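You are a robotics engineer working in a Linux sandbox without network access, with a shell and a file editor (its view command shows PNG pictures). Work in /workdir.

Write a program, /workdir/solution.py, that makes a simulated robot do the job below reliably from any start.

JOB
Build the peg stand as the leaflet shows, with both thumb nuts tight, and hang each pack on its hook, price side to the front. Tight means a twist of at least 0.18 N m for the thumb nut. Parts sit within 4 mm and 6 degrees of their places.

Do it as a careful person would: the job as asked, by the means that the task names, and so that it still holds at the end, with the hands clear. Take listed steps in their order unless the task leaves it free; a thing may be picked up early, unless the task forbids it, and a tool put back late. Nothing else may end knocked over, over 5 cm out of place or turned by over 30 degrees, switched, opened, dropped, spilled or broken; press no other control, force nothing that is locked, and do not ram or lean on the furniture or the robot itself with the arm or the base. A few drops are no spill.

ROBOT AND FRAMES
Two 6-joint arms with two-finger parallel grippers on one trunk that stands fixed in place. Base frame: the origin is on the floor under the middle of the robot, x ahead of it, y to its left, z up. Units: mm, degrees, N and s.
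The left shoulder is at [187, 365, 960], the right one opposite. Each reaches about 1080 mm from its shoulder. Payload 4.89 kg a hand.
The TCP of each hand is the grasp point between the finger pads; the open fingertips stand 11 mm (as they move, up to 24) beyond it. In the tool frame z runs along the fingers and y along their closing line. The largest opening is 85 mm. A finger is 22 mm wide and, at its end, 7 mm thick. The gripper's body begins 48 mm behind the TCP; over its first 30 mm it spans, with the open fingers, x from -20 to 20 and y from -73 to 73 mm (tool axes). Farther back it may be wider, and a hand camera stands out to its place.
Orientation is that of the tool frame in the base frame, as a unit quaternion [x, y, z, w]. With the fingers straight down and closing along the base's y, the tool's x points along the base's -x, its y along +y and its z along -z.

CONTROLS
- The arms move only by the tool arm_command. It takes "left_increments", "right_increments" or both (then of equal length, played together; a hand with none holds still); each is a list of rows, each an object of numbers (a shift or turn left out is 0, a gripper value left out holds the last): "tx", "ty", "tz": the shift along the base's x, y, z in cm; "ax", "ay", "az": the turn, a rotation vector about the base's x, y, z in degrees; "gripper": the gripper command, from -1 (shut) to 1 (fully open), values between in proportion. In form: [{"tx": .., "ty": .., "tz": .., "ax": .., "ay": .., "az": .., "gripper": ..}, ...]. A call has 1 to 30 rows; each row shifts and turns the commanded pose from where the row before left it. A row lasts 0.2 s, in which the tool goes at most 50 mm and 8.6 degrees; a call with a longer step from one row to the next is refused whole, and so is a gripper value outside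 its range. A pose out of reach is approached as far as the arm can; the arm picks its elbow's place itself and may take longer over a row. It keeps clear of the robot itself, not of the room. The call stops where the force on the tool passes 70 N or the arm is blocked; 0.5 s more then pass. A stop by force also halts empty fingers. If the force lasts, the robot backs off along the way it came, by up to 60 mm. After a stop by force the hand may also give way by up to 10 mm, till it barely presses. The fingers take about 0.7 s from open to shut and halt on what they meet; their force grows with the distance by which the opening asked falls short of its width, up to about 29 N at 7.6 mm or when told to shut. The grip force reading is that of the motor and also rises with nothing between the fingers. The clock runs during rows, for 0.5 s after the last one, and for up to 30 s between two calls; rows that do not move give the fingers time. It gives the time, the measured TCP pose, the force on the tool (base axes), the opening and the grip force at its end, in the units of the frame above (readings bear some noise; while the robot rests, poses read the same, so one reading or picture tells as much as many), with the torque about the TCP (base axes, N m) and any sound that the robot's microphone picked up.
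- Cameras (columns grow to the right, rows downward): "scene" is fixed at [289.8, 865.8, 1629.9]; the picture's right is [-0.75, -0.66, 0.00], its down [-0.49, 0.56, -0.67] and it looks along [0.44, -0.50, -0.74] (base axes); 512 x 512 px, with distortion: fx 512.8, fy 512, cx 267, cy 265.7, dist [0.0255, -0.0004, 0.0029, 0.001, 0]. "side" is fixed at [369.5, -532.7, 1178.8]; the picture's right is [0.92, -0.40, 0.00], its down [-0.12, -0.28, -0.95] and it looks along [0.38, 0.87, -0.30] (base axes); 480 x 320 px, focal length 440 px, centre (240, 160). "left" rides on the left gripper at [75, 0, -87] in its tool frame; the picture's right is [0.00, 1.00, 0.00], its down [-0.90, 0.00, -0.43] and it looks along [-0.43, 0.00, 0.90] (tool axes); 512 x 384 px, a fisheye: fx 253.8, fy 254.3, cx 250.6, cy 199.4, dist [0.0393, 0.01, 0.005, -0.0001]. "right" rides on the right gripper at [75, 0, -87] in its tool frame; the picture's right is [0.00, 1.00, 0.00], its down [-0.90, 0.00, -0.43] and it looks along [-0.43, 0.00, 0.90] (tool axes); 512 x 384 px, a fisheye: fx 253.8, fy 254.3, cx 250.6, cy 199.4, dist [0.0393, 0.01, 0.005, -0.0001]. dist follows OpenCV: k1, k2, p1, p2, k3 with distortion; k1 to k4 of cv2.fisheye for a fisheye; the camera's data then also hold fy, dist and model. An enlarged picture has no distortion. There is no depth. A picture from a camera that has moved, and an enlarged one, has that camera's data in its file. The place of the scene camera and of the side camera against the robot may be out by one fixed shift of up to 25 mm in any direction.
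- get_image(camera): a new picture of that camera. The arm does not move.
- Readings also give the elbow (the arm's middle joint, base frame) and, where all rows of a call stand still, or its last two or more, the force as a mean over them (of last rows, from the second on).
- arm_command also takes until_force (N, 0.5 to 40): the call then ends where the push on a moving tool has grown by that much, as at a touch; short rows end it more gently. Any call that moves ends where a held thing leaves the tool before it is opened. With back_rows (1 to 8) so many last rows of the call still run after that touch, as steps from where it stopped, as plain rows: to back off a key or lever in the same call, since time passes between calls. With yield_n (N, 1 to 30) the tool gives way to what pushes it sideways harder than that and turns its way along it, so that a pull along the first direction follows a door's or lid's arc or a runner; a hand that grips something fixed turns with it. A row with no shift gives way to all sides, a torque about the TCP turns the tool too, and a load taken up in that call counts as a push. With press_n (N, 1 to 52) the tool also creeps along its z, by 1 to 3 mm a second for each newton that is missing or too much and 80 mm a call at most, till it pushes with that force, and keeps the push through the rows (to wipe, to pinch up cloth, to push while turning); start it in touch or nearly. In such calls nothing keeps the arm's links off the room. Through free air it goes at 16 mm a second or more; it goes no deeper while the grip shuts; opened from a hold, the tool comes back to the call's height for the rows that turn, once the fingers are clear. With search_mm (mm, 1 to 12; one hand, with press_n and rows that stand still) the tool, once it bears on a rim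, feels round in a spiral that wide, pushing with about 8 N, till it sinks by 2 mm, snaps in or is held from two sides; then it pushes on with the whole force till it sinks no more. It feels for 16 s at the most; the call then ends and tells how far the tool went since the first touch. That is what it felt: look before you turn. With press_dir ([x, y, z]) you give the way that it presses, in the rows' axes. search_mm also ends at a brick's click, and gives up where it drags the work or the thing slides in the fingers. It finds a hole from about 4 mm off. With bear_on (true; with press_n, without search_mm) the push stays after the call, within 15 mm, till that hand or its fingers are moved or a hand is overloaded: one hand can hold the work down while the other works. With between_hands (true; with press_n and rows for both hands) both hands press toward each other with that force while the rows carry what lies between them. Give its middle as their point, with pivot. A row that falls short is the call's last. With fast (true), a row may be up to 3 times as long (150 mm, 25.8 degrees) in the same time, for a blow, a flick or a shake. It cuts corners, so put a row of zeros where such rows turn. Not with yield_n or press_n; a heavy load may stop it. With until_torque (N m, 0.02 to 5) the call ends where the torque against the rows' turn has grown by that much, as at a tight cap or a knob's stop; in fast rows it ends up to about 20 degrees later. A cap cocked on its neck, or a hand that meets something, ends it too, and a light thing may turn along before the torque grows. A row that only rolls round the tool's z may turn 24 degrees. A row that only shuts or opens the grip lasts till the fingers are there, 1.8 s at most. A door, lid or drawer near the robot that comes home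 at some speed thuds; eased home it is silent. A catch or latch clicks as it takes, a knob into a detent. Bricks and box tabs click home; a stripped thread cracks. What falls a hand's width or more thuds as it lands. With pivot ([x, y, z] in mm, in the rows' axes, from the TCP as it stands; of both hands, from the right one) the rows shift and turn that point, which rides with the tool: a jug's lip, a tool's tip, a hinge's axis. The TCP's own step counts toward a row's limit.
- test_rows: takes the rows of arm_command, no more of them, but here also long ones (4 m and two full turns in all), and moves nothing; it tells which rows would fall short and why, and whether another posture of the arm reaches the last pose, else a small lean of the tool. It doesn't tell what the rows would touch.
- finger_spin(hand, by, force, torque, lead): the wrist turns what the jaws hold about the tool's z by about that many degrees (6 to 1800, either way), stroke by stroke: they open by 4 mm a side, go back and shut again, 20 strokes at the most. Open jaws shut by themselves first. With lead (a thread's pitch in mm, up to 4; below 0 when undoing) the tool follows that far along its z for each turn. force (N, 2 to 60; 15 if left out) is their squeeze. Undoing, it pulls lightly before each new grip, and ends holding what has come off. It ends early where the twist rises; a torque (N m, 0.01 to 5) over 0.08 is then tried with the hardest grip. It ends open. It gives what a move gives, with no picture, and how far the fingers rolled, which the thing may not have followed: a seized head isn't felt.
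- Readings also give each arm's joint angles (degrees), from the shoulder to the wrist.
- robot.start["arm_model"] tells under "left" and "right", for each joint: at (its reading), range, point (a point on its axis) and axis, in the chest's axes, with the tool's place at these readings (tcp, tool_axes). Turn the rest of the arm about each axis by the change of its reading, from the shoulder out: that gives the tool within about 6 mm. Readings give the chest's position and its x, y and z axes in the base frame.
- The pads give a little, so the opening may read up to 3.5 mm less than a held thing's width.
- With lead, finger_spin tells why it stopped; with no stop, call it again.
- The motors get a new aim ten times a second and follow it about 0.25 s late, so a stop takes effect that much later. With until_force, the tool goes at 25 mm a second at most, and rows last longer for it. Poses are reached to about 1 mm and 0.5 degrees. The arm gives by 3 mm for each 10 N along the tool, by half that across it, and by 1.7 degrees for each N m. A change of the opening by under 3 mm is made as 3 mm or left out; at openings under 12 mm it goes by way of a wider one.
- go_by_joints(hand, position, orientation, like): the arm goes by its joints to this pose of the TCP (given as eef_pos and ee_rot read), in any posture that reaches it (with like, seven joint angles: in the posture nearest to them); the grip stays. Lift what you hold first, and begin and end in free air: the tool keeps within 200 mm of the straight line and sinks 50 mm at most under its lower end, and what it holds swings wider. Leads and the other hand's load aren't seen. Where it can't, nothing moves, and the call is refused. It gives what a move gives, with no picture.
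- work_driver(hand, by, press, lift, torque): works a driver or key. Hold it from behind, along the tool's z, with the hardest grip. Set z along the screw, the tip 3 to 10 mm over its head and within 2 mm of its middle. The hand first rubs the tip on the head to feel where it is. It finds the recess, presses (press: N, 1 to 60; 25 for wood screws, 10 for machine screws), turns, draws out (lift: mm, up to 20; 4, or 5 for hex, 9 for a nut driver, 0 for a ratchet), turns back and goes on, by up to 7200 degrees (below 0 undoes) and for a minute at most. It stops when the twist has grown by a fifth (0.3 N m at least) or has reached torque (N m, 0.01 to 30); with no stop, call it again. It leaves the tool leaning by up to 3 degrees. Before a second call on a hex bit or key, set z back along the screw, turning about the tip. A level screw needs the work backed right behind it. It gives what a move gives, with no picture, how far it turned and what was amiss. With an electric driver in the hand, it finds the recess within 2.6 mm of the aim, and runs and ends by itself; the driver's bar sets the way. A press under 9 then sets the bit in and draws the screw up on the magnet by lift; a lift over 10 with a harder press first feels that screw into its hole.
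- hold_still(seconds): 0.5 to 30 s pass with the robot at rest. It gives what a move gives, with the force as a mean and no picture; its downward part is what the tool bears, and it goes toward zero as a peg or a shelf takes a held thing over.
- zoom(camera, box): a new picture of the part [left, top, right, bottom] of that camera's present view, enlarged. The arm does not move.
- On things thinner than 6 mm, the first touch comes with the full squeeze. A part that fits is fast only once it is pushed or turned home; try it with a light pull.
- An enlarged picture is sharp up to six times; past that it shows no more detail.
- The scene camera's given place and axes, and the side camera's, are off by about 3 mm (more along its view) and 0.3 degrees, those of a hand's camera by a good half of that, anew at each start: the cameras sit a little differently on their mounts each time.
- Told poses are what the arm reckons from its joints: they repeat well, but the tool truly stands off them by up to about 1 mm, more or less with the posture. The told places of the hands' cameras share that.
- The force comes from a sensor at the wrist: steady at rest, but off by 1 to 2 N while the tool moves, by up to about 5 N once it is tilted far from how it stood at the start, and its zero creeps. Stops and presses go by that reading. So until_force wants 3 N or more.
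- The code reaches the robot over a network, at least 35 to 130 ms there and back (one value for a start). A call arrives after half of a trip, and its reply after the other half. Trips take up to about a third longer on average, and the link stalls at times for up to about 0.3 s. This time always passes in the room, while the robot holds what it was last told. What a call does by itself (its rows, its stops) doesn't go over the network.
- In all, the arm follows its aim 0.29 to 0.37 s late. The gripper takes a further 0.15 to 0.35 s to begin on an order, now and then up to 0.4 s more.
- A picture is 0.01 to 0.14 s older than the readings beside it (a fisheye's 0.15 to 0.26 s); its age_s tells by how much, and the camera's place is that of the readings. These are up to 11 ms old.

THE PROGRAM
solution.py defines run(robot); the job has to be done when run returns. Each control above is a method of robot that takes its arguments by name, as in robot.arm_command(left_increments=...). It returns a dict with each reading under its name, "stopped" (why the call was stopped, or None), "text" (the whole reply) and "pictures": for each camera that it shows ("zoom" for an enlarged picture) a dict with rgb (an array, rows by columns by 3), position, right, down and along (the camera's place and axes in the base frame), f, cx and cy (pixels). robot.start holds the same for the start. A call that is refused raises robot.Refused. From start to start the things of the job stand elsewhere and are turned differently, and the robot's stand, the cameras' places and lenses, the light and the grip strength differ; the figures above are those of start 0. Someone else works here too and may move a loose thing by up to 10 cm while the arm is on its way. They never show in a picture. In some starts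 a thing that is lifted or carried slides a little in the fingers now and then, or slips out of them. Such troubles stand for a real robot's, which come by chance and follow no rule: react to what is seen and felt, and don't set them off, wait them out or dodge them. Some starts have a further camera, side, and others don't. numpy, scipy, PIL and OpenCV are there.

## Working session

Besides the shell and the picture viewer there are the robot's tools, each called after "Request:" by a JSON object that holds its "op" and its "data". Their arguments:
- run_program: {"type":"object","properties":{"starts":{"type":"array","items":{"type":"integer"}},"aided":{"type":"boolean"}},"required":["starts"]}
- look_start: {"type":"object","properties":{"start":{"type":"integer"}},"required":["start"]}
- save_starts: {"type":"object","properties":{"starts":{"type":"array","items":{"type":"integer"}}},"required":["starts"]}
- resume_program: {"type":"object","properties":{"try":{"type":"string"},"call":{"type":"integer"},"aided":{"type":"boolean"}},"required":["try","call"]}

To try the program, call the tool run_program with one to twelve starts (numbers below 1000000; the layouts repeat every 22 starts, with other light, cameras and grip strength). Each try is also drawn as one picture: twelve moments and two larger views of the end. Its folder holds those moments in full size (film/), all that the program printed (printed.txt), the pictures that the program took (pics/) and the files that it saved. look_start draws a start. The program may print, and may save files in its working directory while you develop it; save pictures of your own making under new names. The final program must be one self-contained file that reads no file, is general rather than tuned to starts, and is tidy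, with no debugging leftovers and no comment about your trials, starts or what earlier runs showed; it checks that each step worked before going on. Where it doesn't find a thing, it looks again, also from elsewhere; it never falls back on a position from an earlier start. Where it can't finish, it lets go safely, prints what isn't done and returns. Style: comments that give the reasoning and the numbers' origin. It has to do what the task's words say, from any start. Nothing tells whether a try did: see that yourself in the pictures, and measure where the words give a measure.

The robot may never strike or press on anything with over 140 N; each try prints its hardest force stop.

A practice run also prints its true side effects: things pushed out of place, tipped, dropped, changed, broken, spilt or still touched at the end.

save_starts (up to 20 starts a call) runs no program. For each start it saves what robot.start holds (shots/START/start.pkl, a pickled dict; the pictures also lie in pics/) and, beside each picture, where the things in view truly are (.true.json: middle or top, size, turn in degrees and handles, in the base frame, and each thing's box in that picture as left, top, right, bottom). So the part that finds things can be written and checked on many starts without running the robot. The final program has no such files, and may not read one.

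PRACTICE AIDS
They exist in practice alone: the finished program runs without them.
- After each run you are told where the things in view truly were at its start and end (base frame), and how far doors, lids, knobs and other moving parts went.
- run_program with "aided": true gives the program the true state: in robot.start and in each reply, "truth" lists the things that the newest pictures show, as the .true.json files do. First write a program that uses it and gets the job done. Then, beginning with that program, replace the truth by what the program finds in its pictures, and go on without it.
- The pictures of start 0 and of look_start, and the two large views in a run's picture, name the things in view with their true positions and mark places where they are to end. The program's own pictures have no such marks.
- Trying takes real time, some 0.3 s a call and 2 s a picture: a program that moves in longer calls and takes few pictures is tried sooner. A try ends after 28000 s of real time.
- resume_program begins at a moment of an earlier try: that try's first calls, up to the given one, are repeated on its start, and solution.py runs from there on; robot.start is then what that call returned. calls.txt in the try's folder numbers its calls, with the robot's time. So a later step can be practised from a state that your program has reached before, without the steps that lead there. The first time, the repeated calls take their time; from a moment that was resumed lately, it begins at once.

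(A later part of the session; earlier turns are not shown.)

```bash
cd /workdir && cat src/40_*.py
```

```text
# ----------------------------------------------------------------------------------------------
# The arms.
# ----------------------------------------------------------------------------------------------

DOWN = frame((0, 0, 0), -Z, Y)      # fingers down, closing along y, camera toward the robot
CAMERA = frame((75, 0, -87), (-0.4312, 0, 0.9023), -X)      # in the tool's frame
FULL_OPENING = 85.0
LIMB = 55.0                         # the radius of the forearm and the wrist


class Trouble(Exception):
    """A step did not go as planned."""


class NoWay(Trouble):
    """A move was not begun, since it leads out of reach or into something."""


class Link:
    """The connection to the robot, with its newest readings."""

    def __init__(self, robot):
        self.robot, self.readings = robot, dict(robot.start)

    def call(self, control, **arguments):
        try:
            reply = getattr(self.robot, control)(**arguments)
        except self.robot.Refused as refusal:
            raise Trouble(f"{control} was refused: {refusal}") from refusal
        self.readings.update(reply)
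        return reply


class Chain:
    """The kinematics of one arm, from the robot's own arm model."""

    def __init__(self, model, chest):
        self.used = np.flatnonzero(np.linalg.norm(model["axis"], axis=1))
        self.zero, self.limits, self.points, self.axes = (
            np.array(model[key], float)[self.used] for key in ("at", "range", "point", "axis"))
        self.chest = chest
        self.tool = frame(model["tcp"], model["tool_axes"][2], np.array(model["tool_axes"][1]))
        # Stay 3 degrees off the joints' stops, and keep the elbow bent: near a straight elbow
        # the model's error of up to 6 mm would decide whether a pose is in reach.
        self.limits += (3, -3)
        self.limits[2, 0] = 16

    def forward(self, joints):
        """The tool's pose, and a point and the direction of each joint's axis."""
        pose, points, axes = self.chest, [], []
        for point, axis, angle in zip(self.points, self.axes, joints - self.zero):
            points.append(apply(pose, point))
            axes.append(pose[:3, :3] @ axis)
            step = turn(axis, angle)
            step[:3, 3] = point - step[:3, :3] @ point
            pose = pose @ step
        return pose @ self.tool, np.array(points), np.array(axes)

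    def solve(self, goal, joints):
        """The joint angles nearest to the given ones that reach the goal, or None."""
        for _ in range(25):
            pose, points, axes = self.forward(joints)
            miss = np.r_[place(goal) - place(pose), 300 * np.radians(rotation_between(pose, goal))]
            if np.linalg.norm(miss) < 1:
                return joints
            effect = np.vstack([np.cross(axes, place(pose) - points).T, 300 * axes.T])
            step = np.degrees(np.linalg.solve(effect.T @ effect + 100 * np.eye(6), effect.T @ miss))
            joints = joints + step * min(1, 25 / np.abs(step).max())
        return None

    def allows(self, joints):
        return (joints is not None and (joints >= self.limits[:, 0]).all()
                and (joints <= self.limits[:, 1]).all())

    def spine(self, joints):
        """Points along the middle of the forearm and the wrist."""
        points = self.forward(joints)[1]
        return np.vstack([np.linspace(points[2], points[3], 9), points[4]])


class Arm:
    def __init__(self, link, side):
        self.link, self.side = link, side
        chest = link.readings["chest axes"]
        self.chain = Chain(link.readings["arm_model"][side],
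                           frame(link.readings["chest position"], chest[2], np.array(chest[1])))
        self.mount = Mount()
        self.load = None        # the held Body, with its pose in the tool's frame
        self.grasp = None       # how it was taken
        self.lens = None
        self.other = None
        self.trail = []         # the stops of the last travel
        self.resync()

    # -- readings

    def reading(self, name):
        return np.array(self.link.readings[f"{self.side}_{name}"], float)

    @property
    def pose(self):
        pose = shift(self.reading("eef_pos"))
        pose[:3, :3] = Rotation.from_quat(self.reading("ee_rot")).as_matrix()
        return pose

    @property
    def joints(self):
        return self.reading("joint angles")[self.chain.used]

    @property
    def opening(self):
        return float(self.reading("width"))

    @property
    def gripping(self):
        """Whether the opening is that of the grasp. The pads give by up to a tenth of it."""
        if self.grasp.rough:
            return 1 < self.opening < self.grasp.opening - 3
        return -max(1, self.grasp.width / 10) < self.opening - self.grasp.width < 2

    @property
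    def hand(self):
        return Body(hand_shape(round(self.opening)), self.pose)

    @property
    def held(self):
        return Body(self.load.shape, self.pose @ self.load.pose)

    @property
    def limbs(self):
        """The arm up to the hand, with 25 mm to spare for the other arm. The upper arm runs beside
        the plane of the forearm, and is half again as thick."""
        _, (_, shoulder, elbow, *wrist, _), axes = self.chain.forward(self.joints)
        points = [elbow, *wrist, apply(self.pose, -200 * Z)]
        upper = rod(shoulder, elbow + axes[1] * np.dot(shoulder - elbow, axes[1]), 1.5 * LIMB + 25)
        return Body(Shape([upper, *(rod(*pair, LIMB + 25) for pair in itertools.pairwise(points))],
                          spacing=80), np.eye(4))

    # -- moving

    def resync(self):
        self.aim, self.samples = self.pose, 1

    def track(self):
        """Rows add to the commanded pose, which the joints follow only to within a dead band of
        about 0.5 mm. The sum of all rows, drawn toward the mean reading, tells it best."""
        self.samples = min(self.samples + 1, 8)
        self.aim = (shift((place(self.pose) - place(self.aim)) / self.samples + place(self.aim))
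                    @ turn(rotation_between(self.aim, self.pose) / self.samples)
                    @ shift(-place(self.aim)) @ self.aim)

    def line(self, start, end, step, joints):
        """Poses along a straight move and their joint angles, or None if it is out of reach.

        The roll about the tool's z goes whichever way round the last joint allows.
        """
        lean = np.cross(axis_of(start, 2), axis_of(end, 2))
        lean *= angle_between(axis_of(start, 2), axis_of(end, 2)) / max(np.linalg.norm(lean), 1e-9)
        roll = heading((inverse(turn(lean) @ start) @ end)[:3, 0])
        for roll in (roll, roll - np.copysign(360, roll)):
            # A row may turn by 8.6 degrees; 8 leaves room for the rounding.
            count = int(np.ceil(max(distance(start, end) / step,
                                    np.hypot(np.linalg.norm(lean), roll) / 8, 1e-3)))
            poses, postures = [], [joints]
            for share in np.arange(1, count + 1) / count:
                poses.append(turn(lean, share) @ start @ turn(Z, share * roll))
                poses[-1][:3, 3] = place(start) + share * (place(end) - place(start))
                postures.append(self.chain.solve(poses[-1], postures[-1]))
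                if postures[-1] is None:
                    return None
            if self.chain.allows(postures[-1]):
                return poses, postures[1:]
            if self.chain.allows(postures[-1] * (1, 1, 1, 1, 1, 0)) is False:
                break
        return None

    def path(self, stops, step, start=None, joints=None):
        poses = [self.aim if start is None else start]
        postures = [self.joints if joints is None else joints]
        for stop in stops:
            line = self.line(poses[-1], stop, step, postures[-1])
            if line is None:
                return None
            poses, postures = poses + line[0], postures + line[1]
        return poses, postures

    def send(self, rows, **options):
        return self.link.call("arm_command", **{f"{self.side}_increments": rows}, **options)

    def rows(self, stops, step):
        path = self.path(stops, step)
        if path is None:
            raise NoWay("a pose is out of the arm's reach")
        return [dict(zip(("tx", "ty", "tz", "ax", "ay", "az"),
                         map(float, np.r_[(place(b) - place(a)) / 10, rotation_between(a, b)])))
                for a, b in itertools.pairwise(path[0])]

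    def move(self, *stops, step=45.0, opening=None):
        """Go through the stops in free air, step mm a row, and let the arm come to rest: it
        follows 0.4 s late, and a picture may be another 0.26 s old."""
        rows = self.rows(stops, step) + [{}] * 3
        if opening is not None:
            rows[0] = dict(rows[0], gripper=self.command_for(opening))
        for first in range(0, len(rows), 30):
            reply = self.send(rows[first:first + 30])
            if reply["stopped"]:
                self.resync()
                raise Trouble(f"a move {reply['stopped']}")
        self.arrive(stops[-1])
        self.track()

    def arrive(self, goal):
        """The robot ends a move early, and says nothing, where the arms would meet."""
        if distance(self.pose, goal) > 5:
            self.resync()
            raise Trouble("a move fell short")
        self.aim = goal

    def feel(self, *stops, force, step=4.0):
        """Go slowly through the stops till the tool pushes with this force; tell if it did."""
        start, rows = self.aim, self.rows(stops, step)
        for first in range(0, len(rows), 30):
            reply = self.send(rows[first:first + 30], until_force=force)
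            if reply["stopped"]:
                break
        if not reply["stopped"]:
            self.arrive(stops[-1])
            return False
        self.resync()
        if "as much as was asked" not in reply["stopped"]:
            raise Trouble(f"a move {reply['stopped']}")
        if len(stops) == 1:     # the commanded pose stays on the line, as far as the tool got
            way = unit(place(stops[0]) - place(start))
            self.aim = shift(way * np.dot(place(self.pose) - place(start), way)) @ start
        return True

    def roll(self, degrees, sink=0.0, **options):
        """Turn the upright tool about the vertical, in rows of the 24 degrees that a pure roll
        may have, while it sinks by some mm. Tells if the turn was completed."""
        count = int(abs(degrees) // 24) + 1
        reply = self.send([{"az": float(degrees) / count, "tz": -float(sink) / 10 / count}] * count
                          + [{}], **options)
        self.resync()
        return not reply["stopped"]

    def twist(self, torque):
        """Screw on what is between the fingers, with the hardest grip, for a third of a turn at
        the most. Tells if it took this torque. The fingers end open."""
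        reply = self.link.call("finger_spin", hand=self.side, by=120, force=60, torque=torque,
                               lead=PITCH)
        self.resync()
        return "rose to the torque" in (reply["stopped"] or "")

    @staticmethod
    def command_for(opening):
        return float(np.clip(2 * opening / FULL_OPENING - 1, -1, 1))

    def grip(self, opening):
        self.send([{"gripper": self.command_for(opening)}])
        return self.opening

    # -- keeping clear

    def gaps(self, poses, postures, obstacles, opening, limit=20.0):
        """For each obstacle the least gap, up to limit, that hand, load and forearm leave."""
        skin = hand_shape(opening).skin
        if self.load is not None:
            skin = np.vstack([skin, apply(self.load.pose, self.load.shape.skin)])
        points = np.vstack([apply(pose, skin) for pose in poses])
        spine = np.vstack([self.chain.spine(joints) for joints in postures])
        return np.array([min(body.gap(points, limit), body.gap(spine, limit + LIMB) - LIMB)
                         for body in obstacles])

    def room_at(self, poses, obstacles, opening):
        """The gaps along a move that begins at the first pose; -inf if it is out of reach."""
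        joints = self.chain.solve(poses[0], self.joints)
        if joints is not None:
            joints[-1] = (joints[-1] + 180) % 360 - 180
        path = self.path(poses[1:], 8, poses[0], joints) if self.chain.allows(joints) else None
        return np.array([-np.inf]) if path is None else self.gaps(*path, obstacles, opening)

    def passes(self, stops, obstacles, opening, needed):
        """Whether the move through the stops is in reach and leaves the needed gaps."""
        path = self.path(stops, 12)
        return path is not None and (self.gaps(*path, obstacles, opening) >= needed).all()

    def withdraw(self, stops, obstacles):
        """Draw the hand out of what it is in by these stops, unless they lead into something."""
        here = self.gaps([self.aim], [self.joints], obstacles, self.opening)
        if self.passes(stops, obstacles, self.opening, np.minimum(here - 1.5, 1)):
            if self.feel(*stops, force=15):
                raise Trouble("the hand is caught")

    def travel(self, goal, obstacles, opening=None):
        """Go to the goal by the shortest route that comes no nearer to anything than its ends
        do: straight, or up, across and down, with the high corners drawn toward the robot or aside
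        where the reach or an overhang asks for that. If need be, the hand stays level till it is
        under the corner, and 5 mm of room will do."""
        widest, ends = max(self.opening, opening or 0), (self.aim, goal)
        at_ends = np.minimum(self.gaps([self.aim], [self.joints], obstacles, widest),
                             self.room_at([goal], obstacles, widest)) - 1.5
        if at_ends.min() == -np.inf:
            raise NoWay("a pose is out of the arm's reach")
        top = max(pose[2, 3] for pose in ends)

        @functools.cache
        def corners(end, rise, back, aside, level):
            """The stops from the height of the crossing down to one of the ends."""
            low = shift(back, aside, 0) @ ends[end]
            return [raised(low, top + rise - low[2, 3]), *[low] * level]

        @functools.cache
        def leg_room(end, *leg):
            return self.room_at([*corners(end, *leg), ends[end]], obstacles, widest)

        def stops(route):
            return [*corners(*route[0])[::-1], *corners(*route[1]), goal] if route else [goal]

        def routes():
            yield []
            for levels in ([False], [False, True]):
                legs = [*itertools.product((0, -50, -110, -190), (0, -80, 80), levels)]
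                yield from sorted(
                    ([(0, rise, *up), (1, rise, *down)] for rise in (0, 40, 80, 130, 180, 240)
                     for up in legs for down in legs if (up[2] or down[2]) == levels[-1]),
                    key=lambda route: sum(map(distance, [self.aim] + stops(route), stops(route))))

        for needed in (at_ends, np.minimum(at_ends, 5)):
            for route in routes():
                if (all((leg_room(*leg) >= needed).all() for leg in route)
                        and self.passes(stops(route), obstacles, widest, needed)):
                    self.trail = [self.aim, *stops(route)]
                    return self.move(*stops(route), opening=opening)
        if not self.trail or distance(self.aim, self.trail[-1]) > 5:
            raise NoWay("there is no clear way for the arm")
        # Out of a tight spot there is still the way by which the hand came in.
        trail, self.trail = self.trail, []
        self.move(*trail[-2::-1])
        return self.travel(goal, obstacles, opening)

    # -- looking

    def view(self, picture):
        return View(picture, self.mount, [self.hand, self.other.hand])

    def look_wide(self):
        self.lens = self.link.call("get_image", camera=self.side)["pictures"][self.side]
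        return self.view(self.lens)

    def look(self, point, radius):
        """An enlarged picture of what lies within radius of the point."""
        if self.lens is None:
            self.look_wide()
        wide = View(self.lens, self.mount)
        wide.told = self.pose @ CAMERA
        # Enlarging by more than six times shows no more detail.
        half = np.clip(radius / wide.pixel_size(point), wide.size[0] / 12, wide.size[1] / 2 - 1)
        middle = np.clip(wide.project(point), half, wide.size - half)
        reply = self.link.call("zoom", camera=self.side,
                               box=[int(v) for v in (*(middle - half), *(middle + half))])
        return self.view(reply["pictures"]["zoom"])
```

```bash
cd /workdir && cat src/50_*.py src/60_*.py
```

```text
# ----------------------------------------------------------------------------------------------
# Finding the parts among everything else on the table.
# ----------------------------------------------------------------------------------------------

def spot_foot(view):
    """The foot in a wide picture, or None: a light plate whose known size tells its distance."""
    grey = cv2.GaussianBlur(cv2.cvtColor(view.rgb, cv2.COLOR_RGB2GRAY), (0, 0), 1.0)
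    eye, found = place(view.pose), []
    for level in np.percentile(grey, range(35, 96, 6)):
        # The opening parts the plate from a rail that touches it.
        light = cv2.morphologyEx((grey > level).astype(np.uint8), cv2.MORPH_OPEN, np.ones((9, 9)))
        for outline in cv2.findContours(light, cv2.RETR_LIST, cv2.CHAIN_APPROX_NONE)[0]:
            flat = view.on_plane(outline[:, 0].astype(float), eye - 400 * Z)[:, :2]
            middle, sides, angle = cv2.minAreaRect(flat.astype(np.float32))
            if (min(sides) < 60 or not 2.0 < max(sides) / min(sides) < 2.7
                    or cv2.contourArea(flat.astype(np.float32)) < 0.8 * np.prod(sides)):
                continue
            middle = eye + (np.r_[middle, eye[2] - 400] - eye) * 300 / max(sides)
            if any(np.linalg.norm(middle - other.middle) < 25 and other.support > 0.6
                   for other in found):
                continue
            for yaw in angle + 90 * (sides[0] > sides[1]) + np.array([0, 180]):
                pose = shift(middle) @ turn(Z, yaw) @ shift(37.5, 0, -PLATE_TOP)
                found.append(Body(FOOT, pose, (10, 10, 15, 0, 0, 2)))
                fit([view], found[-1:], reach=5)
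    return max((foot for foot in found if foot.support > 0.4), key=lambda foot: foot.support,
               default=None)


# Colours as hue, spread of hue, and least and most colourfulness. Measured: the posts show 12
# degrees and 1.3, the packs 28 and 1.45, 102 and 0.7, -148 and 0.9; the wooden holders 38 and 0.8
# and the board 33 and 0.38.
RED, WOOD, BROWN = (9, 12, 0.6, 9), (38, 8, 0.58, 1.2), (33, 15, 0.22, 0.6)
GREY, STEEL = (0, 180, 0, 0.25), (0, 180, 0, 0.55)      # steel mirrors the board
PACK_COLOURS = {"orange": (27, 8, 1.0, 9), "green": (102, 30, 0.35, 9), "blue": (-148, 25, 0.45, 9)}


def find_board(views, foot):
    """The room over the work board: the largest patch of brown about the foot."""
    cells = grid(range(-400, 400, 10), range(-800, 800, 10), [0])
    brown = np.zeros(len(cells), np.uint8)
    for view in views:
        shown, pixels = view.pixels_of(apply(foot.pose, cells))
        brown[shown] |= view.mask(BROWN)[pixels]
    brown = cv2.morphologyEx(brown.reshape(80, -1), cv2.MORPH_OPEN, np.ones((3, 3)))
    patches = cv2.connectedComponents(brown)[1].ravel()
    board = cells[patches == np.bincount(patches, patches > 0).argmax()]
    return Body(Shape([box(*np.percentile(board[:, :2], (0, 100), axis=0).T, (0, 250))], spacing=400),
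                foot.pose)


def resting(shape, up, height=0.0):
    """The pose in which the shape's direction up points upward, with its lowest point at height."""
    pose = inverse(frame(shape.middle, up, Y if abs(unit(up)[1]) < 0.5 else X))
    return raised(pose, height - apply(pose, shape.skin)[:, 2].min())


class Kind:
    """What to look for: a shape, its colour, and the ways in which it may rest on the board.

    symmetry: the turn about its z after which it is the same. rests: its poses over the board,
    first the one in which it comes. tilt: by how much it wobbles in them. anchor: a point that
    shows its colour from all sides. paint: points that have the colour; they lie inside a part
    that is all of one colour, or else on its surface, as do the plain ones. twins: the axes of
    the half turns that change its looks but little.
    """

    def __init__(self, name, shape, colour, symmetry, rests, tilt, anchor, paint, plain=(), twins=()):
        self.name, self.shape, self.colour, self.symmetry = name, shape, colour, symmetry
        self.rests, self.tilt, self.anchor = rests, tilt, anchor
        self.paint, self.plain = paint, np.reshape(plain, (-1, 3))
        self.twins = [shift(shape.middle) @ turn(axis, 180) @ shift(-shape.middle) for axis in twins]

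    def body(self, pose, tilt):
        """A part of this kind that may be a little off in place, height and heading."""
        return Body(self.shape, pose, (3, 3, 4, tilt, tilt, 3),
                    inverse(pose) @ shift(apply(pose, self.shape.middle)))

    def likeness(self, views, body, others=()):
        """The share of the visible paint that has the colour, times that of the plain spots that
        don't. Glare may halve a colour."""
        faded, share = tuple(np.multiply(self.colour, (1, 1.25, 0.5, 1))), 1.0
        others = [body, *others] if len(self.plain) else others
        for spots, painted in ((self.paint, True), (self.plain, False)):
            agree = [view.mask(faded)[view.pixels_of(apply(body.pose, spots), others)[1]] == painted
                     for view in views]
            share *= np.concatenate([[not painted], *agree]).mean()
        return share


def rests(shape, *ups):
    return [resting(shape, np.array(up, float)) for up in ups]


# A fallen post or rail often has one end on a socket or a holder, some 40 mm up.
POSTS = Kind("post", POST, RED, 90, rests(POST, Z, X, (1, 0, 0.2), (1, 0, -0.2)), 1, (0, 0, 110),
             grid((-5, 5), (-5, 5), range(10, 171, 10)))
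RAILS = Kind("rail", RAIL, GREY, 180, rests(RAIL, Z, X), 0.2, (0, 37, 18),
             grid([0], range(-110, 111, 10), (10, 15)), twins=[Y])
NUTS = Kind("thumb nut", NUT, GREY, 1, rests(NUT, Z, -Z, X), 0.2, (0, 0, 12),
            grid(range(-8, 9, 4), range(-8, 9, 4), [10]), twins=[Y])
BARS = Kind("bar", BAR, WOOD, 180, rests(BAR, Z), 0.2, (0, 37, -20),
            grid([0], range(-90, 91, 10), [-20]))
# Off its bar, the prong's weight tips a hook onto its end.
HOOKS = Kind("hook", HOOK, STEEL, 360,
             [shift(0, 0, BAR_HEIGHT),
              *rests(HOOK, (0.1, 0, 1), (0.12, 1, 0), (0.12, -1, 0), -X, (0.3, 0, -1))],
             1, (TAB_X, 0, -8), np.vstack([grid([TAB_X], (-6, 0, 6), (-18, -6, 6)),
                                           grid(range(-60, -9, 5), [0], [PRONG_Z])]))


def pack_kind(name):
    """The header is coloured on both sides, the margins under it on the price side alone."""
    margins = np.vstack([grid([0], (-22, 22), range(-34, -17, 4)),
                         grid([0], (-25, 25), range(-94, -17, 7))])
    paint = np.vstack([grid((-1, 1), (-22, -16, -10, 10, 16, 22), (-2, 3, 8)), margins - X])
    plain = np.vstack([margins + X, grid((-11, 11), (-8, 0, 8), (-66, -58, -50))])
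    return Kind(f"{name} pack", PACK, PACK_COLOURS[name], 360,
                rests(PACK, Z, Y, (-1, 0, 1.5), *grid([-1], (0, -0.7, 0.7), (0, -0.4, 0.4))), 3,
                (0, 15, 3), paint, plain, (X, Y, Z))


PACKS = {name: pack_kind(name) for name in PACK_COLOURS}


def seed_pixels(view, colour, stride):
    """A grid of the pixels that have the colour."""
    mask = view.mask(colour)[::stride, ::stride]
    if colour in (GREY, STEEL):     # so are the table and the plate, but they don't stand out
        small = cv2.blur(view.rgb, (stride, stride))[::stride, ::stride]
        mask = mask & (cv2.dilate(cv2.absdiff(small, cv2.medianBlur(small, 23)).max(axis=2), None) > 12)
    return float(stride) * np.argwhere(mask)[:, ::-1]


def leads(view, kind, poses, region, known):
    """Likely poses of the kind in one picture, each with a score. In each of the resting poses,
    its anchor is tried at all spots of its colour that no known body explains."""
    floor = region.pose[2, 3]
    pixels = seed_pixels(view, kind.colour, max(1, round(2.5 / view.pixel_size(
        view.on_plane(view.centre, floor * Z)[0]))))
    pixels = pixels[~view.hidden(view.on_plane(pixels, (floor + PLATE_TOP + 4) * Z), known, 3)]
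    for rest in poses:
        anchor, skin = apply(rest, kind.anchor), apply(rest, kind.shape.skin)
        seeds = view.on_plane(pixels, (floor + anchor[2]) * Z)
        seeds = seeds[region.shape.solids[0].depth(apply(inverse(region.pose), seeds)) < 10]
        # From one turn to the next, the part's ends move by about 6 mm.
        yaws = np.arange(0, kind.symmetry if abs(rest[2, 2]) > 0.999 else 360,
                         np.degrees(6 / np.hypot(*(skin - anchor).T[:2]).max()))
        # The taller the part, the faster its outline changes from place to place.
        cells = np.unique(seeds[:, :2] // (6000 / skin[:, 2].max()), axis=0, return_inverse=True)[1]
        for cell in np.unique(cells):
            spots = seeds[cells.ravel() == cell]
            middle = spots.mean(axis=0)
            turned = [shift(middle) @ turn(Z, yaw) @ shift(-anchor) @ rest for yaw in yaws]
            scores = np.array([match([view], Body(kind.shape, pose), spots - middle, 3)
                               for pose in turned])
            while scores.max() > 0.12:
                which, where = np.unravel_index(scores.argmax(), scores.shape)
                yield scores.max(), shift(spots[where] - middle) @ turned[which]
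                scores[:, np.linalg.norm(spots - spots[where], axis=1) < 25] = 0


def settle(views, kind, pose, known, askew):
    """The part near this pose that fits the pictures best; its merit tells how well. It is taken
    to be turned over, or to lie askew where that is allowed, only if that fits clearly better."""
    def fitted(pose, tilt, axes, reaches, doubt):
        body = kind.body(pose, tilt)
        for reach in reaches:       # the ends move by that much from one turn to the next
            turns = grid(*[(-1, 0, 1)] * len(axes)) @ axes * np.degrees(reach / kind.shape.radius)
            search(views, body, reach, turns=turns, others=known, steps=3)
        body = kind.body(body.pose, tilt)
        for reach in (8, 4):
            fit(views, [body], others=known, reach=reach)
        # Any picture has something that fits the one corner that shows of a hidden part.
        shown = sorted(view.pixels_of(apply(body.pose, kind.shape.skin), known)[0].mean()
                       for view in views)[-2:]
        body.merit = body.support * kind.likeness(views, body, known) * np.sqrt(np.mean(shown))
        return body.merit - doubt, body, tilt, doubt

    found = [fitted(pose, kind.tilt, [Z], (9, 4.5, 2.2), 0)]
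    if askew:
        found.append(fitted(pose, 4, [X, Y, Z], (12, 9, 9, 4.5, 2.2), 0.04))
    _, best, tilt, doubt = max(found, key=lambda entry: entry[0])
    found += [fitted(best.pose @ twin, tilt, [Z], [3], doubt + 0.02) for twin in kind.twins]
    log('   settle', kind.name, [round(float(f[1].merit), 2) for f in found]) if len(views) < 4 else 0  #dev
    return max(found, key=lambda entry: entry[0])[1]


def shortlist(views, shape, poses, known, count):
    """Those of the poses that match all views best once they are shifted a little, no two alike."""
    picked = []
    for body in sorted((Body(shape, pose) for pose in poses),
                       key=lambda body: -search(views, body, 7, others=known, steps=3)):
        skin = apply(body.pose, shape.skin)
        if all(np.linalg.norm(skin - apply(pose, shape.skin), axis=1).mean() > 8 for pose in picked):
            picked.append(body.pose)
    return picked[:count]


def hunt(views, kind, count, poses, region, known, hints=()):
    """Parts of the kind in the region, apart from the known bodies, the likeliest first: count
    of them should be there, resting in one of the poses or near one of the hints."""
    views = [view.blind_to(known) for view in views]
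    ranked = sorted((lead for view in views for lead in leads(view, kind, poses, region, known)),
                    key=lambda lead: -lead[0])[:100 + 50 * len(poses)]
    tried = (shortlist(views, kind.shape, hints, known, 2 * count + 2)
             + shortlist(views, kind.shape, [pose for _, pose in ranked], known,
                         2 * count + 3 + len(poses)))
    found = []
    for body in sorted((settle(views, kind, pose, known, len(poses) > 1) for pose in tried),
                       key=lambda body: -body.merit):
        # The table is 9 mm under the board, and a survey tells heights to about 7 mm.
        sunk = region.pose[2, 3] - apply(body.pose, kind.shape.skin)[:, 2].min()
        if body.merit > 0.25 and sunk < 16 and all(
                np.hypot(*(body.middle - other.middle)[:2]) > 25
                and other.gap(body.middle[None], 9) > 5 for other in found):
            found.append(body)
    return found


# In the leaflet's print the packs' colours are duller.
PRINTED = {"orange": (20, 12, 0.25, 9), "green": (115, 40, 0.13, 9), "blue": (-140, 25, 0.25, 9)}


def printed_masks(view):
    """Where light paper bears each of the packs' colours."""
    paper = np.percentile(view.rgb.reshape(-1, 3), 70, axis=0)
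    light = cv2.blur(view.rgb[..., 1], (61, 61)) > 0.5 * paper[1]
    return {name: (colour_mask(view.rgb * paper.mean() / paper, colour) & light).astype(np.float32)
            for name, colour in PRINTED.items()}


def green_prints(masks):
    """The boxes (left, top, width, height) of the green patches, the largest first. Nothing in
    the leaflet is green but the one pack."""
    joined = cv2.morphologyEx(masks["green"].astype(np.uint8), cv2.MORPH_CLOSE, np.ones((5, 5)))
    boxes = cv2.connectedComponentsWithStats(joined)[2][1:]
    return [found[:4] for found in sorted(boxes, key=lambda found: -found[4])[:3] if found[4] > 8]


def read_order(view, to_the_left):
    """The packs' colours from left to right in an enlarged part of the leaflet, or None.

    The three are drawn alike, evenly spaced in a row, and closer together than they are wide
    twice over; that tells them from the parts list and from the posts, which are orange too.
    """
    masks, scores = printed_masks(view), {}
    for left, top, width, height in green_prints(masks):
        if not 25 < width < 80:
            continue
        pattern = np.pad(masks["green"][top:top + height, left:left + width], 4)
        alike = {name: cv2.matchTemplate(np.pad(mask, 400), pattern, cv2.TM_CCOEFF_NORMED)
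                 for name, mask in masks.items()}
        pitches = np.mgrid[-2 * width:2 * width, -2 * width:2 * width].reshape(2, -1).T
        lengths = np.linalg.norm(pitches, axis=1)
        pitches = pitches[(0.9 * width < lengths) & (lengths < 2 * width)
                          & (pitches @ unit(to_the_left) < -0.6 * lengths)]
        for order in itertools.permutations(masks):
            spots = {name: (left + 396, top + 396) + (slot - order.index("green")) * pitches
                     for slot, name in enumerate(order)}
            score = np.min([alike[name][v, u] for name, spot in spots.items()
                            for u, v in [spot.T]], axis=0).max()
            scores[order] = max(score, scores.get(order, 0))
    ranked = sorted(scores, key=scores.get, reverse=True)
    log('order',[(o,round(float(scores[o]),2)) for o in ranked[:2]])  #dev
    return ranked[0] if ranked and scores[ranked[0]] > max(0.35, scores[ranked[1]] + 0.12) else None


# ----------------------------------------------------------------------------------------------
# How the parts are held, and where they go.
# ----------------------------------------------------------------------------------------------

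class Grasp:
    """The tool's pose in a part's frame, the part's width there, and how far to open for it. In
    a rough grasp the part may turn as the fingers close."""

    def __init__(self, pose, width, opening, cost=0.0, rough=False):
        self.pose, self.width, self.opening = pose, width, opening
        self.cost, self.rough = cost, rough


def grasps(point, approach, closing, width, opening, leans=(0,), cost=0.0):
    """Grasps with the camera on either side, leaning about the closing line by each of leans.
    The fingers point at the point, and their leading corner ends level with it."""
    return [Grasp(shift(point) @ turn(closing, lean) @ frame((0, 0, 0), approach, side * closing)
                  @ shift(0, 0, -fingertip(width) - 11 * np.tan(np.radians(abs(lean)))),
                  width, opening, cost + 2 * abs(lean)) for lean in leans for side in (1, -1)]


# In all grasps the fingertips stay 3 mm or more over what lies under them. Each part has one for
# the way it comes. The others are for a part that has fallen: leaning ones reach under the stand,
# narrow and shallow ones go between other things, and one at 45 degrees to two of a part's sides
# turns it from the one to the other.
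ASLANT = (0, -20, 20, -35, 35)


def post_grasps():
    yield from grasps(Z * (SHOULDER - 31), -Z, Y, 16, 40)
    for z in (95, 65, 125):     # near its centre of mass
        yield from grasps((-4, 0, z), -X, Y, 16, 34, (-45, -25, 0, 25), 60 + abs(z - 95))
        yield from grasps((0, 0, z), -X, Y, 16, 23, (-25, 0, 25), 140 + abs(z - 95))


def rail_grasps():
    for y in (0, -30, 30):
        for up in (1, -1):
            yield from grasps((0, y, 12.5 - 7.5 * up), -up * Z, X, 6, 26, cost=3 * abs(y))
            yield from grasps((0, y, 12.5 - 3.5 * up), -up * Z, X, 6, 16, cost=3 * abs(y) + 40)
    for y in (-18, 18):         # beside the middle notch
        yield from grasps((-6, y, 12.5), -X, Z, 25, 42, cost=60)
        yield from grasps((-2, y, 12.5), -X, Z, 25, 33, cost=120)


def nut_grasps():
    for opening, cost in ((50, 0), (38, 40)):
        for up in (1, -1):
            yield from grasps(Z * (9 - 5 * up), -up * Z, Y, 30, opening, (0, 20), cost)
            yield from grasps((-4.3, 0, 9 + 1.8 * up), (-1, 0, -up), Y, 30, opening, cost=cost + 90)
        yield from grasps((-8, 0, 10), -X, Y, 30, opening, (0, -20, 20), cost + 120)


def hook_grasps():
    """By the tab, across both plates, across their width or across the front one's height."""
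    yield from grasps((TAB_X, 0, 4.1), -Z, X, 2, 17)
    yield from grasps((0, 0, -13), -Z, X, 11, 24, ASLANT + (-10, 10), 40)
    yield from grasps((-2, 0, -13), -Z, Y, 20, 34, ASLANT, 100)
    yield from grasps((-2, 0, 2), Z, Y, 20, 34, ASLANT, 100)
    for side in (1, -1):
        yield from grasps((0, 0.8 * side, -6.3), (0, -side, -1), X, 11, 24, cost=90)
        yield from grasps((0, 7.8 * side, -5.3), (0, -side, 1), X, 11, 24, cost=130)
        yield from grasps((0, -6 * side, -1.5), -side * Y, X, 11, 24, ASLANT[:3], 100)
        yield from grasps((-2, -6 * side, -7.8), -side * Y, Z, 37, 50, ASLANT, 120)
        yield from grasps((2.5, 0, -8 - 6 * side), X, Y, 20, 34, (30 * side, 45 * side), 60)
        yield from grasps((2.5, 8 * side, -7.8), X, Z, 37, 50, (30 * side, 45 * side), 120)


def pack_grasps():
    """A card is pinched at a top corner, which leaves its hole free, or taken by its blister,
    which cannot buckle."""
    for side in (1, -1):
        yield from grasps((0, 19.5 * side, -4), -Z, X, 2, 16, (0, -10 * side, -20 * side), 5 - 5 * side)
        yield from grasps((0, 10 * side, 2), (0, -side, -1), X, 2, 16, cost=100)
        yield from grasps((0, 12 * side, -15), -side * Y, X, 2, 16, ASLANT, 140)
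        yield from grasps((2.5 * side, 0, -58), -side * X, Y, 40, 52, range(-40, 41, 10), 60)
        yield from grasps((2.5 * side, 0, -58), -side * X, Z, 46, 58, range(-40, 41, 10), 90)


GRASPS = {POST: [*post_grasps()], RAIL: [*rail_grasps()], NUT: [*nut_grasps()],
          HOOK: [*hook_grasps()], PACK: [*pack_grasps()]}
HANDLES = {POST: grid([0], [0], (65, 95, 125)), RAIL: grid([0], (-37, 37), [12]), NUT: [10 * Z],
           HOOK: [(-2, 0, -8), *grid((-25, -45), [0], [PRONG_Z])], PACK: [-58 * Z]}


def rough_grasps(body, first_roll):
    """Pinches at the part's handles from all directions that suit the arm, square or not."""
    skin = np.vstack([solid.skin(3) for solid in body.shape.solids])
    card = (np.abs(skin[:, 0]) < 2) & (body.shape is PACK)
    for point, pitch, azimuth, roll, depth in itertools.product(
            HANDLES[body.shape], (-10, 5, 20, 35, 44, 52), range(-60, 61, 30), range(0, 360, 30),
            (4, -1, -6)):
        tips = (inverse(body.pose) @ shift(body.at(*point)) @ turn(Z, azimuth) @ turn(Y, -pitch)
                @ DOWN @ turn(Z, first_roll + roll) @ shift(0, 0, depth))
        x, y, z = apply(inverse(tips), skin).T
        between, on_pads = (np.abs(x) < 12) & (z < 0), (np.abs(x) < 10) & (z < -3) & ~card
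        # The widest place has to lie well on the pads, or they would squeeze the part out.
        if on_pads.any() and np.ptp(y[between]) < min(50, np.ptp(y[on_pads]) + 1):
            width, middle = np.ptp(y[between]), (y[between].min() + y[between].max()) / 2
            # Behind the stand, an upright hand is at the very end of its reach.
            yield Grasp(tips @ shift(0, middle, -fingertip(width)), width, 4 * round(width / 4) + 12,
                        3 * width - 5 * depth + 200 * (pitch < 10), rough=True)


# How a part may be laid down on the board to be taken anew. A rail or a pack that lies on its
# face can only be turned over on the stand: put on the wrong way round, and then taken off again.
LAID_DOWN = {POST: rests(POST, X), RAIL: rests(RAIL, Z, -Z, X), NUT: rests(NUT, Z, X, -Z),
             HOOK: HOOKS.rests[1:], PACK: rests(PACK, -X, X)}
WRONG_WAY_ROUND = {RAIL: RAILS.twins, PACK: [turn(Z, 180)]}
# Seen from above in the leaflet, the cards hang 34 mm in front of the rail's middle.
HANGING = np.array([-34, 0, PRONG_Z + 2 - HOLE_RADIUS])
# The way of a card's hole along the prong, in the hook's frame.
THREADING = [PRONG_TIP - 16 * X, PRONG_TIP, PRONG_BEND, np.array([HANGING[0], 0, PRONG_Z]), HANGING]
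NUT_TRAVEL = 7.0        # from where a nut rests on the stud's tip down to the rail


class Seat:
    """A place in the finished stand.

    base: the seats that have to be filled first. where: gives the pose in which a part is let go
    there. entry: how far above that pose it first meets the stand. mouth: the point of the part,
    in its own frame, that does so. play: how far above that pose it may stop and yet be home;
    more than half of the lowest step on which it could stand instead.
    """

    def __init__(self, name, kind, base, where, entry=0.0, mouth=(0, 0, 0), play=5.0):
        self.name, self.kind, self.base, self.where = name, kind, base, where
        self.entry, self.mouth, self.play = entry, mouth, play
        self.part, self.done = None, False
        self.stale = False      # whether the part may have moved since it was last measured
        self.errand = None      # the Stop to which the part that is held for this seat goes next
        self.origin = None      # the pose from which it was taken
        self.setbacks = 0
        self.failed = collections.Counter()     # how often each grasp has failed

    @property
    def ready(self):
        return all(seat.done for seat in self.base)

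    def way_in(self):
        """The part's poses from free air to its place."""
        if self.kind.shape is PACK:
            return [self.where() @ shift(point - HANGING) for point in THREADING]
        return [raised(self.where(), self.entry + 30), self.where()]

    def holds(self, part):
        """Whether the part is well within the 4 mm and 6 degrees that are allowed here."""
        off = step_between(self.where(), part.pose)
        if self.kind is NUTS:       # anywhere on the thread
            off[2] -= np.clip(off[2], -NUT_TRAVEL, 0)
        yaw, half = heading((inverse(self.where()) @ part.pose)[:3, 0]), self.kind.symmetry / 2
        return (np.linalg.norm(off[:3]) < 3.2 and angle_between(axis_of(part.pose, 2), Z) < 4.5
                and abs((yaw + half) % (2 * half) - half) < 5.5)


class Stop:
    """Where a part is taken or left: its poses from free air to there, and how to bring it in."""

    def __init__(self, way, bring=None, final=False):
        self.way, self.bring, self.final = way, bring, final

    def turned(self, degrees):
        return Stop([pose @ turn(Z, degrees) for pose in self.way], self.bring, self.final)


def plan_stand(foot, order):
    """The seats in the leaflet's order. Each pose comes from the parts below as last measured."""
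    def level(point, height, along):
        return frame(np.r_[point[:2], foot.at(0, 0, PLATE_TOP + height)[2]], Z, along)

    def stud(post):
        return post.part.at(0, 0, STUD_TOP)

    def post_pose(y):
        return foot.pose @ shift(0, y, PLATE_TOP)

    def rail_pose():
        left, right = map(stud, posts)
        return level((left + right) / 2, SHOULDER, left - right)

    def nut_pose(post):
        return level(stud(post), SHOULDER + RAIL_TOP + NUT_TRAVEL, axis_of(foot.pose, 1))

    def hook_pose(y):
        along = axis_of(rail.part.pose, 1)
        along *= np.sign(along @ axis_of(foot.pose, 1))
        return level(place(rail.part.pose) + y * along, SHOULDER + NOTCH_FLOOR, along)

    def pack_pose(hook):
        return frame(hook.part.at(*HANGING), Z, axis_of(hook.where(), 1))

    sides = {"left": SPAN, "right": -SPAN}
    posts = [Seat(f"{side} post", POSTS, [], functools.partial(post_pose, y),
                  SOCKET_TOP - PLATE_TOP) for side, y in sides.items()]
    rail = Seat("rail", RAILS, posts, rail_pose, STUD_TOP - SHOULDER, (0, 0, NOTCH_FLOOR))
    nuts = [Seat(f"{side} thumb nut", NUTS, [post, rail], functools.partial(nut_pose, post), 4,
                 play=2.8) for side, post in zip(sides, posts)]
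    hooks = [Seat(f"{side} hook", HOOKS, [rail], functools.partial(hook_pose, y), 31,
                  (-20, 0, -10), 2.8) for side, y in zip(("left", "middle", "right"), NOTCHES)]
    packs = [Seat(f"{colour} pack", PACKS[colour], [hook], functools.partial(pack_pose, hook))
             for colour, hook in zip(order, hooks)]
    return posts + [rail] + nuts + hooks + packs
```

```bash
cd /workdir && cat src/70_*.py
```

```text
# ----------------------------------------------------------------------------------------------
# Knowing what is where.
# ----------------------------------------------------------------------------------------------

SHOULDERS = {"left": np.array([187.0, 365, 960]), "right": np.array([187.0, -365, 960])}
CLEAR_HEIGHT = 150.0    # this far over its shoulder, a hand clears all that stands on the table
# In the foot's frame: the table, the layer over it in which the parts' 40 mm high holders stand,
# and the room that the pictures of a survey cover.
TABLE = Shape([box((-400, 400), (-800, 800), (-60, 0))], spacing=400)
HOLDERS = Shape([box((-400, 400), (-800, 800), (-60, 50))], spacing=400)
SURVEYED = Shape([box((-280, 130), (-480, 480), (0, 250))], spacing=400)
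# The big and plain parts come first, so that they are known where they hide the small ones.
SUPPLY = {POSTS: 2, **{kind: 1 for kind in PACKS.values()}, RAILS: 1, NUTS: 2, HOOKS: 3}
# Seen from close by, a true part has a merit of 0.4 to 0.8; a chance fit seldom reaches 0.35.
LIKELY, SURE = 0.35, 0.45


def vantage(point, azimuth, pitch, away):
    """A pose of the tool from which its camera sees the point beside the fingers."""
    return shift(point) @ turn(Z, azimuth) @ turn(Y, -pitch) @ DOWN @ shift(-30, 0, -away)


class Workplace:
    """The two arms, and what their cameras have shown. The left one works, the right one watches."""

    def __init__(self, robot):
        self.link = Link(robot)
        self.arm, self.helper = Arm(self.link, "left"), Arm(self.link, "right")
        self.arm.other, self.helper.other = self.helper, self.arm
        self.foot, self.board, self.bars, self.seats = None, None, [], []
        self.loose = {}         # for each kind, where its loose parts may be, the likeliest first
        self.strays = set()     # the kinds of which a part may lie in any way
        self.surveys = 0
        self.upset = False      # whether things may have been moved since the last survey

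    def missing(self, kind):
        """How many parts of the kind are neither in the stand nor in the hand."""
        return SUPPLY[kind] - sum(seat.kind is kind and bool(seat.part or seat.errand)
                                  for seat in self.seats)

    def stand(self):
        return [self.foot, *(seat.part for seat in self.seats if seat.part)]

    def bodies(self, *but):
        loose = [body for kind, found in self.loose.items() for body in found[:self.missing(kind)]]
        return [body for body in self.stand() + loose if body not in but]

    # -- moving about

    def obstacles(self, arm):
        return [Body(HOLDERS, self.foot.pose), arm.other.hand, arm.other.limbs, *self.bodies()]

    def travel(self, goal, opening=None, arm=None):
        arm = arm or self.arm
        arm.travel(goal, self.obstacles(arm), opening)

    def free(self, pose, arm=None):
        arm = arm or self.arm
        return arm.room_at([pose], self.obstacles(arm), arm.opening).min() > 10

    def park(self, arm):
        rest = shift(SHOULDERS[arm.side] + (300, 0, CLEAR_HEIGHT)) @ DOWN
        if distance(arm.pose, rest) < 5:
            return
        if self.foot is None:
            arm.move(raised(arm.aim, max(0, rest[2, 3] - arm.aim[2, 3])), rest)
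        else:
            self.travel(rest, arm=arm)

    def watch(self, arm, body, poses):
        """Bring the arm to the first of the poses, or to a later one from which less of the body
        is hidden. Tells if it got to any."""
        skin = apply(body.pose, body.shape.skin[::5])
        others = [arm.other.hand, *self.bodies(body)]
        hidden = [np.any([other.hides(skin, place(pose @ CAMERA), 0) for other in others],
                         axis=0).mean() for pose in poses]
        ranked = (poses[i] for i in np.argsort(hidden + 0.3 * np.linspace(0, 1, len(poses)) ** 0.5))
        for pose in itertools.islice((pose for pose in ranked if self.free(pose, arm)), 3):
            with contextlib.suppress(NoWay):
                self.travel(pose, arm=arm)
                return True
        return False

    # -- getting to know the table

    def find_foot(self):
        self.park(self.arm)
        for ahead, aside in ((590, 0), (520, -200), (520, 200), (420, 0), (420, -400)):
            self.arm.move(shift(SHOULDERS["left"] + (ahead, aside, CLEAR_HEIGHT)) @ DOWN)
            foot = spot_foot(self.arm.look_wide())
            if foot is not None:
                return foot
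        raise Trouble("the foot of the stand is not to be seen")

    def survey(self):
        """Six overlapping pictures of the board; each new survey takes them from other angles."""
        views, yaw = [], (0, 35, -35)[self.surveys % 3]
        self.surveys += 1
        for ahead, aside in ((-85, 0), (-85, 260), (-230, 260), (-230, 0), (-230, -260), (-85, -260)):
            pose = (self.foot.pose @ shift(ahead, aside, 360) @ turn(Y, -15 * (ahead < -100))
                    @ turn(Z, yaw) @ DOWN)
            if self.free(pose):
                self.travel(pose)
                self.arm.grip(FULL_OPENING)     # out of the camera's way
                views.append(self.arm.look(self.foot.at(-65, aside, 0), 215))
        snap('survey', views, self.stand())  #dev
        return views

    def follow_stand(self, views):
        """The foot is a loose thing too. If it was moved, what is built on it has gone along."""
        foot = self.foot.loosened(3, 3, 0, 0, 0, 1)
        search(views, foot, 100, (X, Y), np.outer(range(-30, 31, 3), Z), steps=24)
        foot.guess = foot.pose
        if fit(views, [foot], reach=8) < 0.35:
            raise Trouble("the foot of the stand is not to be seen")
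        if distance(foot.pose, self.foot.pose) > 2:
            log('FOOT MOVED', foot.pose, foot.support)  #dev
            move = foot.pose @ inverse(self.foot.pose)
            for body in self.stand():
                body.pose = move @ body.pose

    def take_stock(self, views, wanted=None, region=None):
        """Find the loose parts: as they come, or in any way they may lie if some are missing."""
        before, self.loose = self.loose, {}
        self.bars = self.bars or hunt(views, BARS, 1, BARS.rests, self.board, self.stand())
        for kind in filter(self.missing, SUPPLY):
            # A part that slipped over its seat may have fallen into it.
            hints = [pose for seat in self.seats if seat.kind is kind is wanted and not seat.part
                     and seat.ready and seat.setbacks for pose in seat.way_in()[1:]]
            if kind is HOOKS:       # they mirror the board and hardly show, but their bar does
                hints += [bar.pose @ shift(0, y, 0) @ turn(Z, yaw) for bar in self.bars[:1]
                          for y in range(-96, 97, 12) for yaw in (0, 180)]
            count, known = self.missing(kind), self.bodies()
            hints += [body.pose for body in before.get(kind, [])[:count]]
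            if kind not in self.strays:
                found = hunt(views, kind, count, kind.rests[:1], self.board, known, hints)
                if sum(body.merit > SURE for body in found) < (count if kind is wanted else 1):
                    self.strays.add(kind)
            if kind in self.strays:
                found = hunt(views, kind, count, kind.rests, region or self.board, known, hints)
            self.loose[kind] = found
            log('stock', kind.name, 'STRAY' * (kind in self.strays), *[err(b) + ';' for b in found])  #dev

    def resurvey(self, seat):
        """Survey the board anew, and after a few setbacks the table too. A part that was last
        seen from close by stays a lead, for it may hang where a survey hardly shows it."""
        views, kind = self.survey(), seat.kind
        last = [body for body in self.loose.get(kind, [])[:1] if body.merit > SURE]
        self.follow_stand(views)
        self.take_stock(views, kind, Body(SURVEYED, self.foot.pose) if seat.setbacks > 2 else None)
        for body in last:
            self.put_first(kind, body)
        self.upset = False

    def put_first(self, kind, body):
        self.loose[kind] = [body] + [other for other in self.loose.get(kind, [])
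                                     if np.linalg.norm(other.middle - body.middle) > 20]

    def calibrate(self):
        """Learn how the camera sits on the hand by looking at the sockets from many sides: rolls
        tell its place across the tool, and leans its place along it."""
        left, right = (self.foot.pose @ shift(0, y, SOCKET_TOP) for y in (SPAN, -SPAN))
        sights = [(left, turn(Z, yaw), away) for yaw, away in (
            (0, 140), (90, 140), (170, 140), (170, 45), (90, 45), (0, 45), (-90, 45), (-90, 140))]
        sights += [(socket, turn(Z, azimuth) @ turn(Y, -28), 90)
                   for socket, azimuth in ((left, -80), (left, -40), (left, 40), (right, 80),
                                           (right, 40), (right, -40))]
        sights += [(right, np.eye(4), 140), (right, np.eye(4), 45)]
        views = []
        for socket, attitude, away in sights:
            pose = socket @ attitude @ DOWN @ shift(0, 0, -away)
            if self.free(pose):
                self.travel(pose)
                views.append(self.arm.look(place(socket), 35))
        self.foot = self.foot.loosened(3, 3, 3, 0.05, 0.05, 1)
        fit(views, [self.foot], [self.arm.mount], reach=22)
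        if fit(views, [self.foot], [self.arm.mount], reach=8) < 0.4:
            raise Trouble("the camera could not be calibrated on the foot")
        log('calibrated', len(views), self.foot.pose, self.foot.support, self.arm.mount.pose)  #dev

    def read_leaflet(self):
        """The leaflet leans behind the foot. Green specks in it are enlarged till one proves to
        be the middle of the row of packs."""
        for aside in (0, 120, -120):
            self.travel(self.foot.pose @ shift(0, aside, 300) @ turn(Y, -40) @ DOWN)
            sheet = self.foot.at(230, aside, 90)
            whole = self.arm.look(sheet, 280)
            for left, top, width, height in green_prints(printed_masks(whole)):
                speck = whole.on_plane((left + width / 2, top + height / 2), sheet,
                                       axis_of(whole.pose, 2))[0]
                view = self.arm.look(speck, 90)
                order = read_order(view, view.project(speck + axis_of(self.foot.pose, 1))
                                   - view.project(speck))
                if order is not None:
                    return order
        raise Trouble("the order of the packs could not be read from the leaflet")

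    def prepare(self):
        self.park(self.helper)
        self.foot = self.find_foot()
        views, self.arm.mount.pose = self.survey(), np.eye(4)
        self.foot = self.foot.loosened(4, 4, 5, 0.05, 0.05, 1)
        fit(views, [self.foot], [self.arm.mount], reach=10)
        plate = apply(self.foot.pose, grid(range(-50, 10, 5), range(-100, 101, 10), [PLATE_TOP]))
        grey = np.median(np.vstack([view.rgb[view.pixels_of(plate)[1]] for view in views]), axis=0)
        self.arm.mount.grey = grey / grey.mean()
        self.board = find_board(views, self.foot)
        log('foot', self.foot.pose, self.foot.support, 'board', self.board.middle, self.board.shape.solids[0].half)  #dev
        self.take_stock(views)
        self.calibrate()
        self.seats = plan_stand(self.foot, self.read_leaflet())

    # -- looking closely

    def inspect(self, body):
        """Two pictures of a body from well apart."""
        views, radius = [], body.shape.radius + 15
        for side in (1, -1):
            poses = [vantage(body.middle, side * azimuth, pitch, max(120, radius + 45) + more)
                     for more, pitch, azimuth in itertools.product(
                         (0, 50, 110), (25, 40, 55, 10), (40, 20, 65, 90))]
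            if self.watch(self.arm, body, poses):
                views.append(self.arm.look(body.middle, radius))
        if not views:
            raise Trouble("the hand finds no place to look from")
        return views

    def examine(self, kind, lead):
        """The part of the kind that is at or near the lead, and the pictures of it."""
        body, known = lead, self.bodies(lead)
        for _ in range(2):      # once more if it was found off the pictures' middle
            views, middle = self.inspect(body), body.middle
            body = settle(views, kind, body.pose, known, False)
            if kind in self.strays or body.merit < SURE:
                near = Shape([rod(0 * Z, 250 * Z, kind.shape.radius + 10)], spacing=400)
                near = Body(near, shift(*middle[:2], self.foot.pose[2, 3]))
                body = max([body, *hunt(views, kind, 1, kind.rests, near, known, [body.pose])],
                           key=lambda found: found.merit)
            log('examined', kind.name, err(body))  #dev
            snap('inspect', views, [body], known)  #dev
            if body.merit < LIKELY or np.linalg.norm(body.middle - middle) < 20:
                break
        return body, views

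    def locate(self, seat):
        """A loose part for the seat, measured closely, and the pictures of it. If it isn't where
        it was, a new survey gives further leads."""
        kind = seat.kind
        for tries in (1, 4):
            if tries > 1:
                self.resurvey(seat)
            leads = self.loose.get(kind, [])
            for _ in range(min(len(leads), tries)):
                lead = min((lead for lead in leads[:self.missing(kind)] if lead.merit > SURE),
                           key=lambda lead: distance(lead.pose, seat.where()), default=leads[0])
                body, views = self.examine(kind, lead)
                leads.remove(lead)
                if body.merit > LIKELY:
                    self.put_first(kind, body)
                    return body, views
        raise Trouble(f"no {kind.name} is to be seen")

    def check(self, seat):
        """Measure the part in a seat; tell if it sits right."""
        views = self.inspect(seat.part)
        part = settle(views, seat.kind, seat.part.pose, self.bodies(seat.part), False)
        log('check', seat.name, seat.holds(part), step_between(seat.where(), part.pose), err(part))  #dev
        snap('check', views, [part], self.bodies(seat.part))  #dev
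        seat.stale = False
        if part.merit > LIKELY:
            seat.part = part
        return part.merit > LIKELY and seat.holds(part)

    def call_helper(self):
        """The hand that holds a part sees it from one side only, and a card just edge-on. So the
        other hand watches from the front right; the stand tells exactly where its camera is."""
        held, stand = self.arm.held, [Body(body.shape, body.pose) for body in self.stand()]
        poses = [self.foot.pose @ vantage((-30, 0, 150), azimuth, pitch, away)
                 for away, pitch, azimuth in itertools.product((400, 480), (55, 40), (45, 70))]
        if not self.watch(self.helper, held, poses):
            raise Trouble("the other hand finds no place to watch from")
        view = self.helper.look(self.foot.at(-30, 0, 110), 200)
        for reach in (8, 4):
            fit([view], stand, [self.helper.mount], [held], reach)
        log('helper', self.helper.pose, self.helper.mount.pose, [round(float(b.support), 2) for b in stand])  #dev
        snap('helper', [view], stand, [held])  #dev
        if stand[0].support < 0.25:
            raise Trouble("the stand is not where it was")

    def measure_load(self, mouth):
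        """Measure how the load sits in the fingers. They hold it on their middle plane, but it
        can slide in that plane and turn about their closing line."""
        arm, shape, others = self.arm, self.arm.load.shape, self.bodies()
        x, y, z = arm.pose[:3, :3].T

        def fitted(pose):
            body = Body(shape, pose, (0.7, 0.15, 0.7, 0.2, 1, 0.3), pivot)
            for reach in (8, 4):
                fit(views, [body], others=others, reach=reach)
            return body

        pivot = inverse(arm.load.pose) @ shift(0, 0, 15)    # amid the pads
        far = Body(shape, arm.held.pose, pivot=pivot)
        views = [self.helper.look(far.middle, shape.radius + 25), arm.look(far.at(*mouth), 60)]
        # From one turn to the next, the far end of the load moves by 3 mm.
        step = np.degrees(3 / (np.linalg.norm(far.middle - place(arm.pose)) + shape.radius))
        search(views, far, 12, (x, z), np.outer(step * np.arange(-6, 7), y), others, 8)
        search(views, far, 3, (x, z), np.outer(step / 3 * np.arange(-3, 4), y), others, 6)
        sagged = [shift(depth * (y[2] * y - Z)) @ arm.held.pose for depth in (2.5, 5, 7.5)]
        near, slid = fitted(arm.held.pose), max(map(fitted, [far.pose, *sagged]),
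                                                key=lambda body: body.support)
        # A slide is believed only where it fits clearly better than none.
        held = slid if slid.support > near.support + 0.04 else near
        rel = lambda b: step_between(arm.pose @ arm.load.pose @ b.pivot, b.pose @ b.pivot)[[0, 2, 4]]  #dev
        log('in hand', 'SLID' * bool(held is slid and np.abs(rel(slid) - rel(near)).max() > 1.5), rel(near), near.support, rel(slid), slid.support, err(held))  #dev
        snap('hand', views, [held], others)  #dev
        if held.support < 0.25:
            raise Trouble("the part is not to be seen in the hand")
        arm.load.pose = inverse(arm.pose) @ held.pose
```

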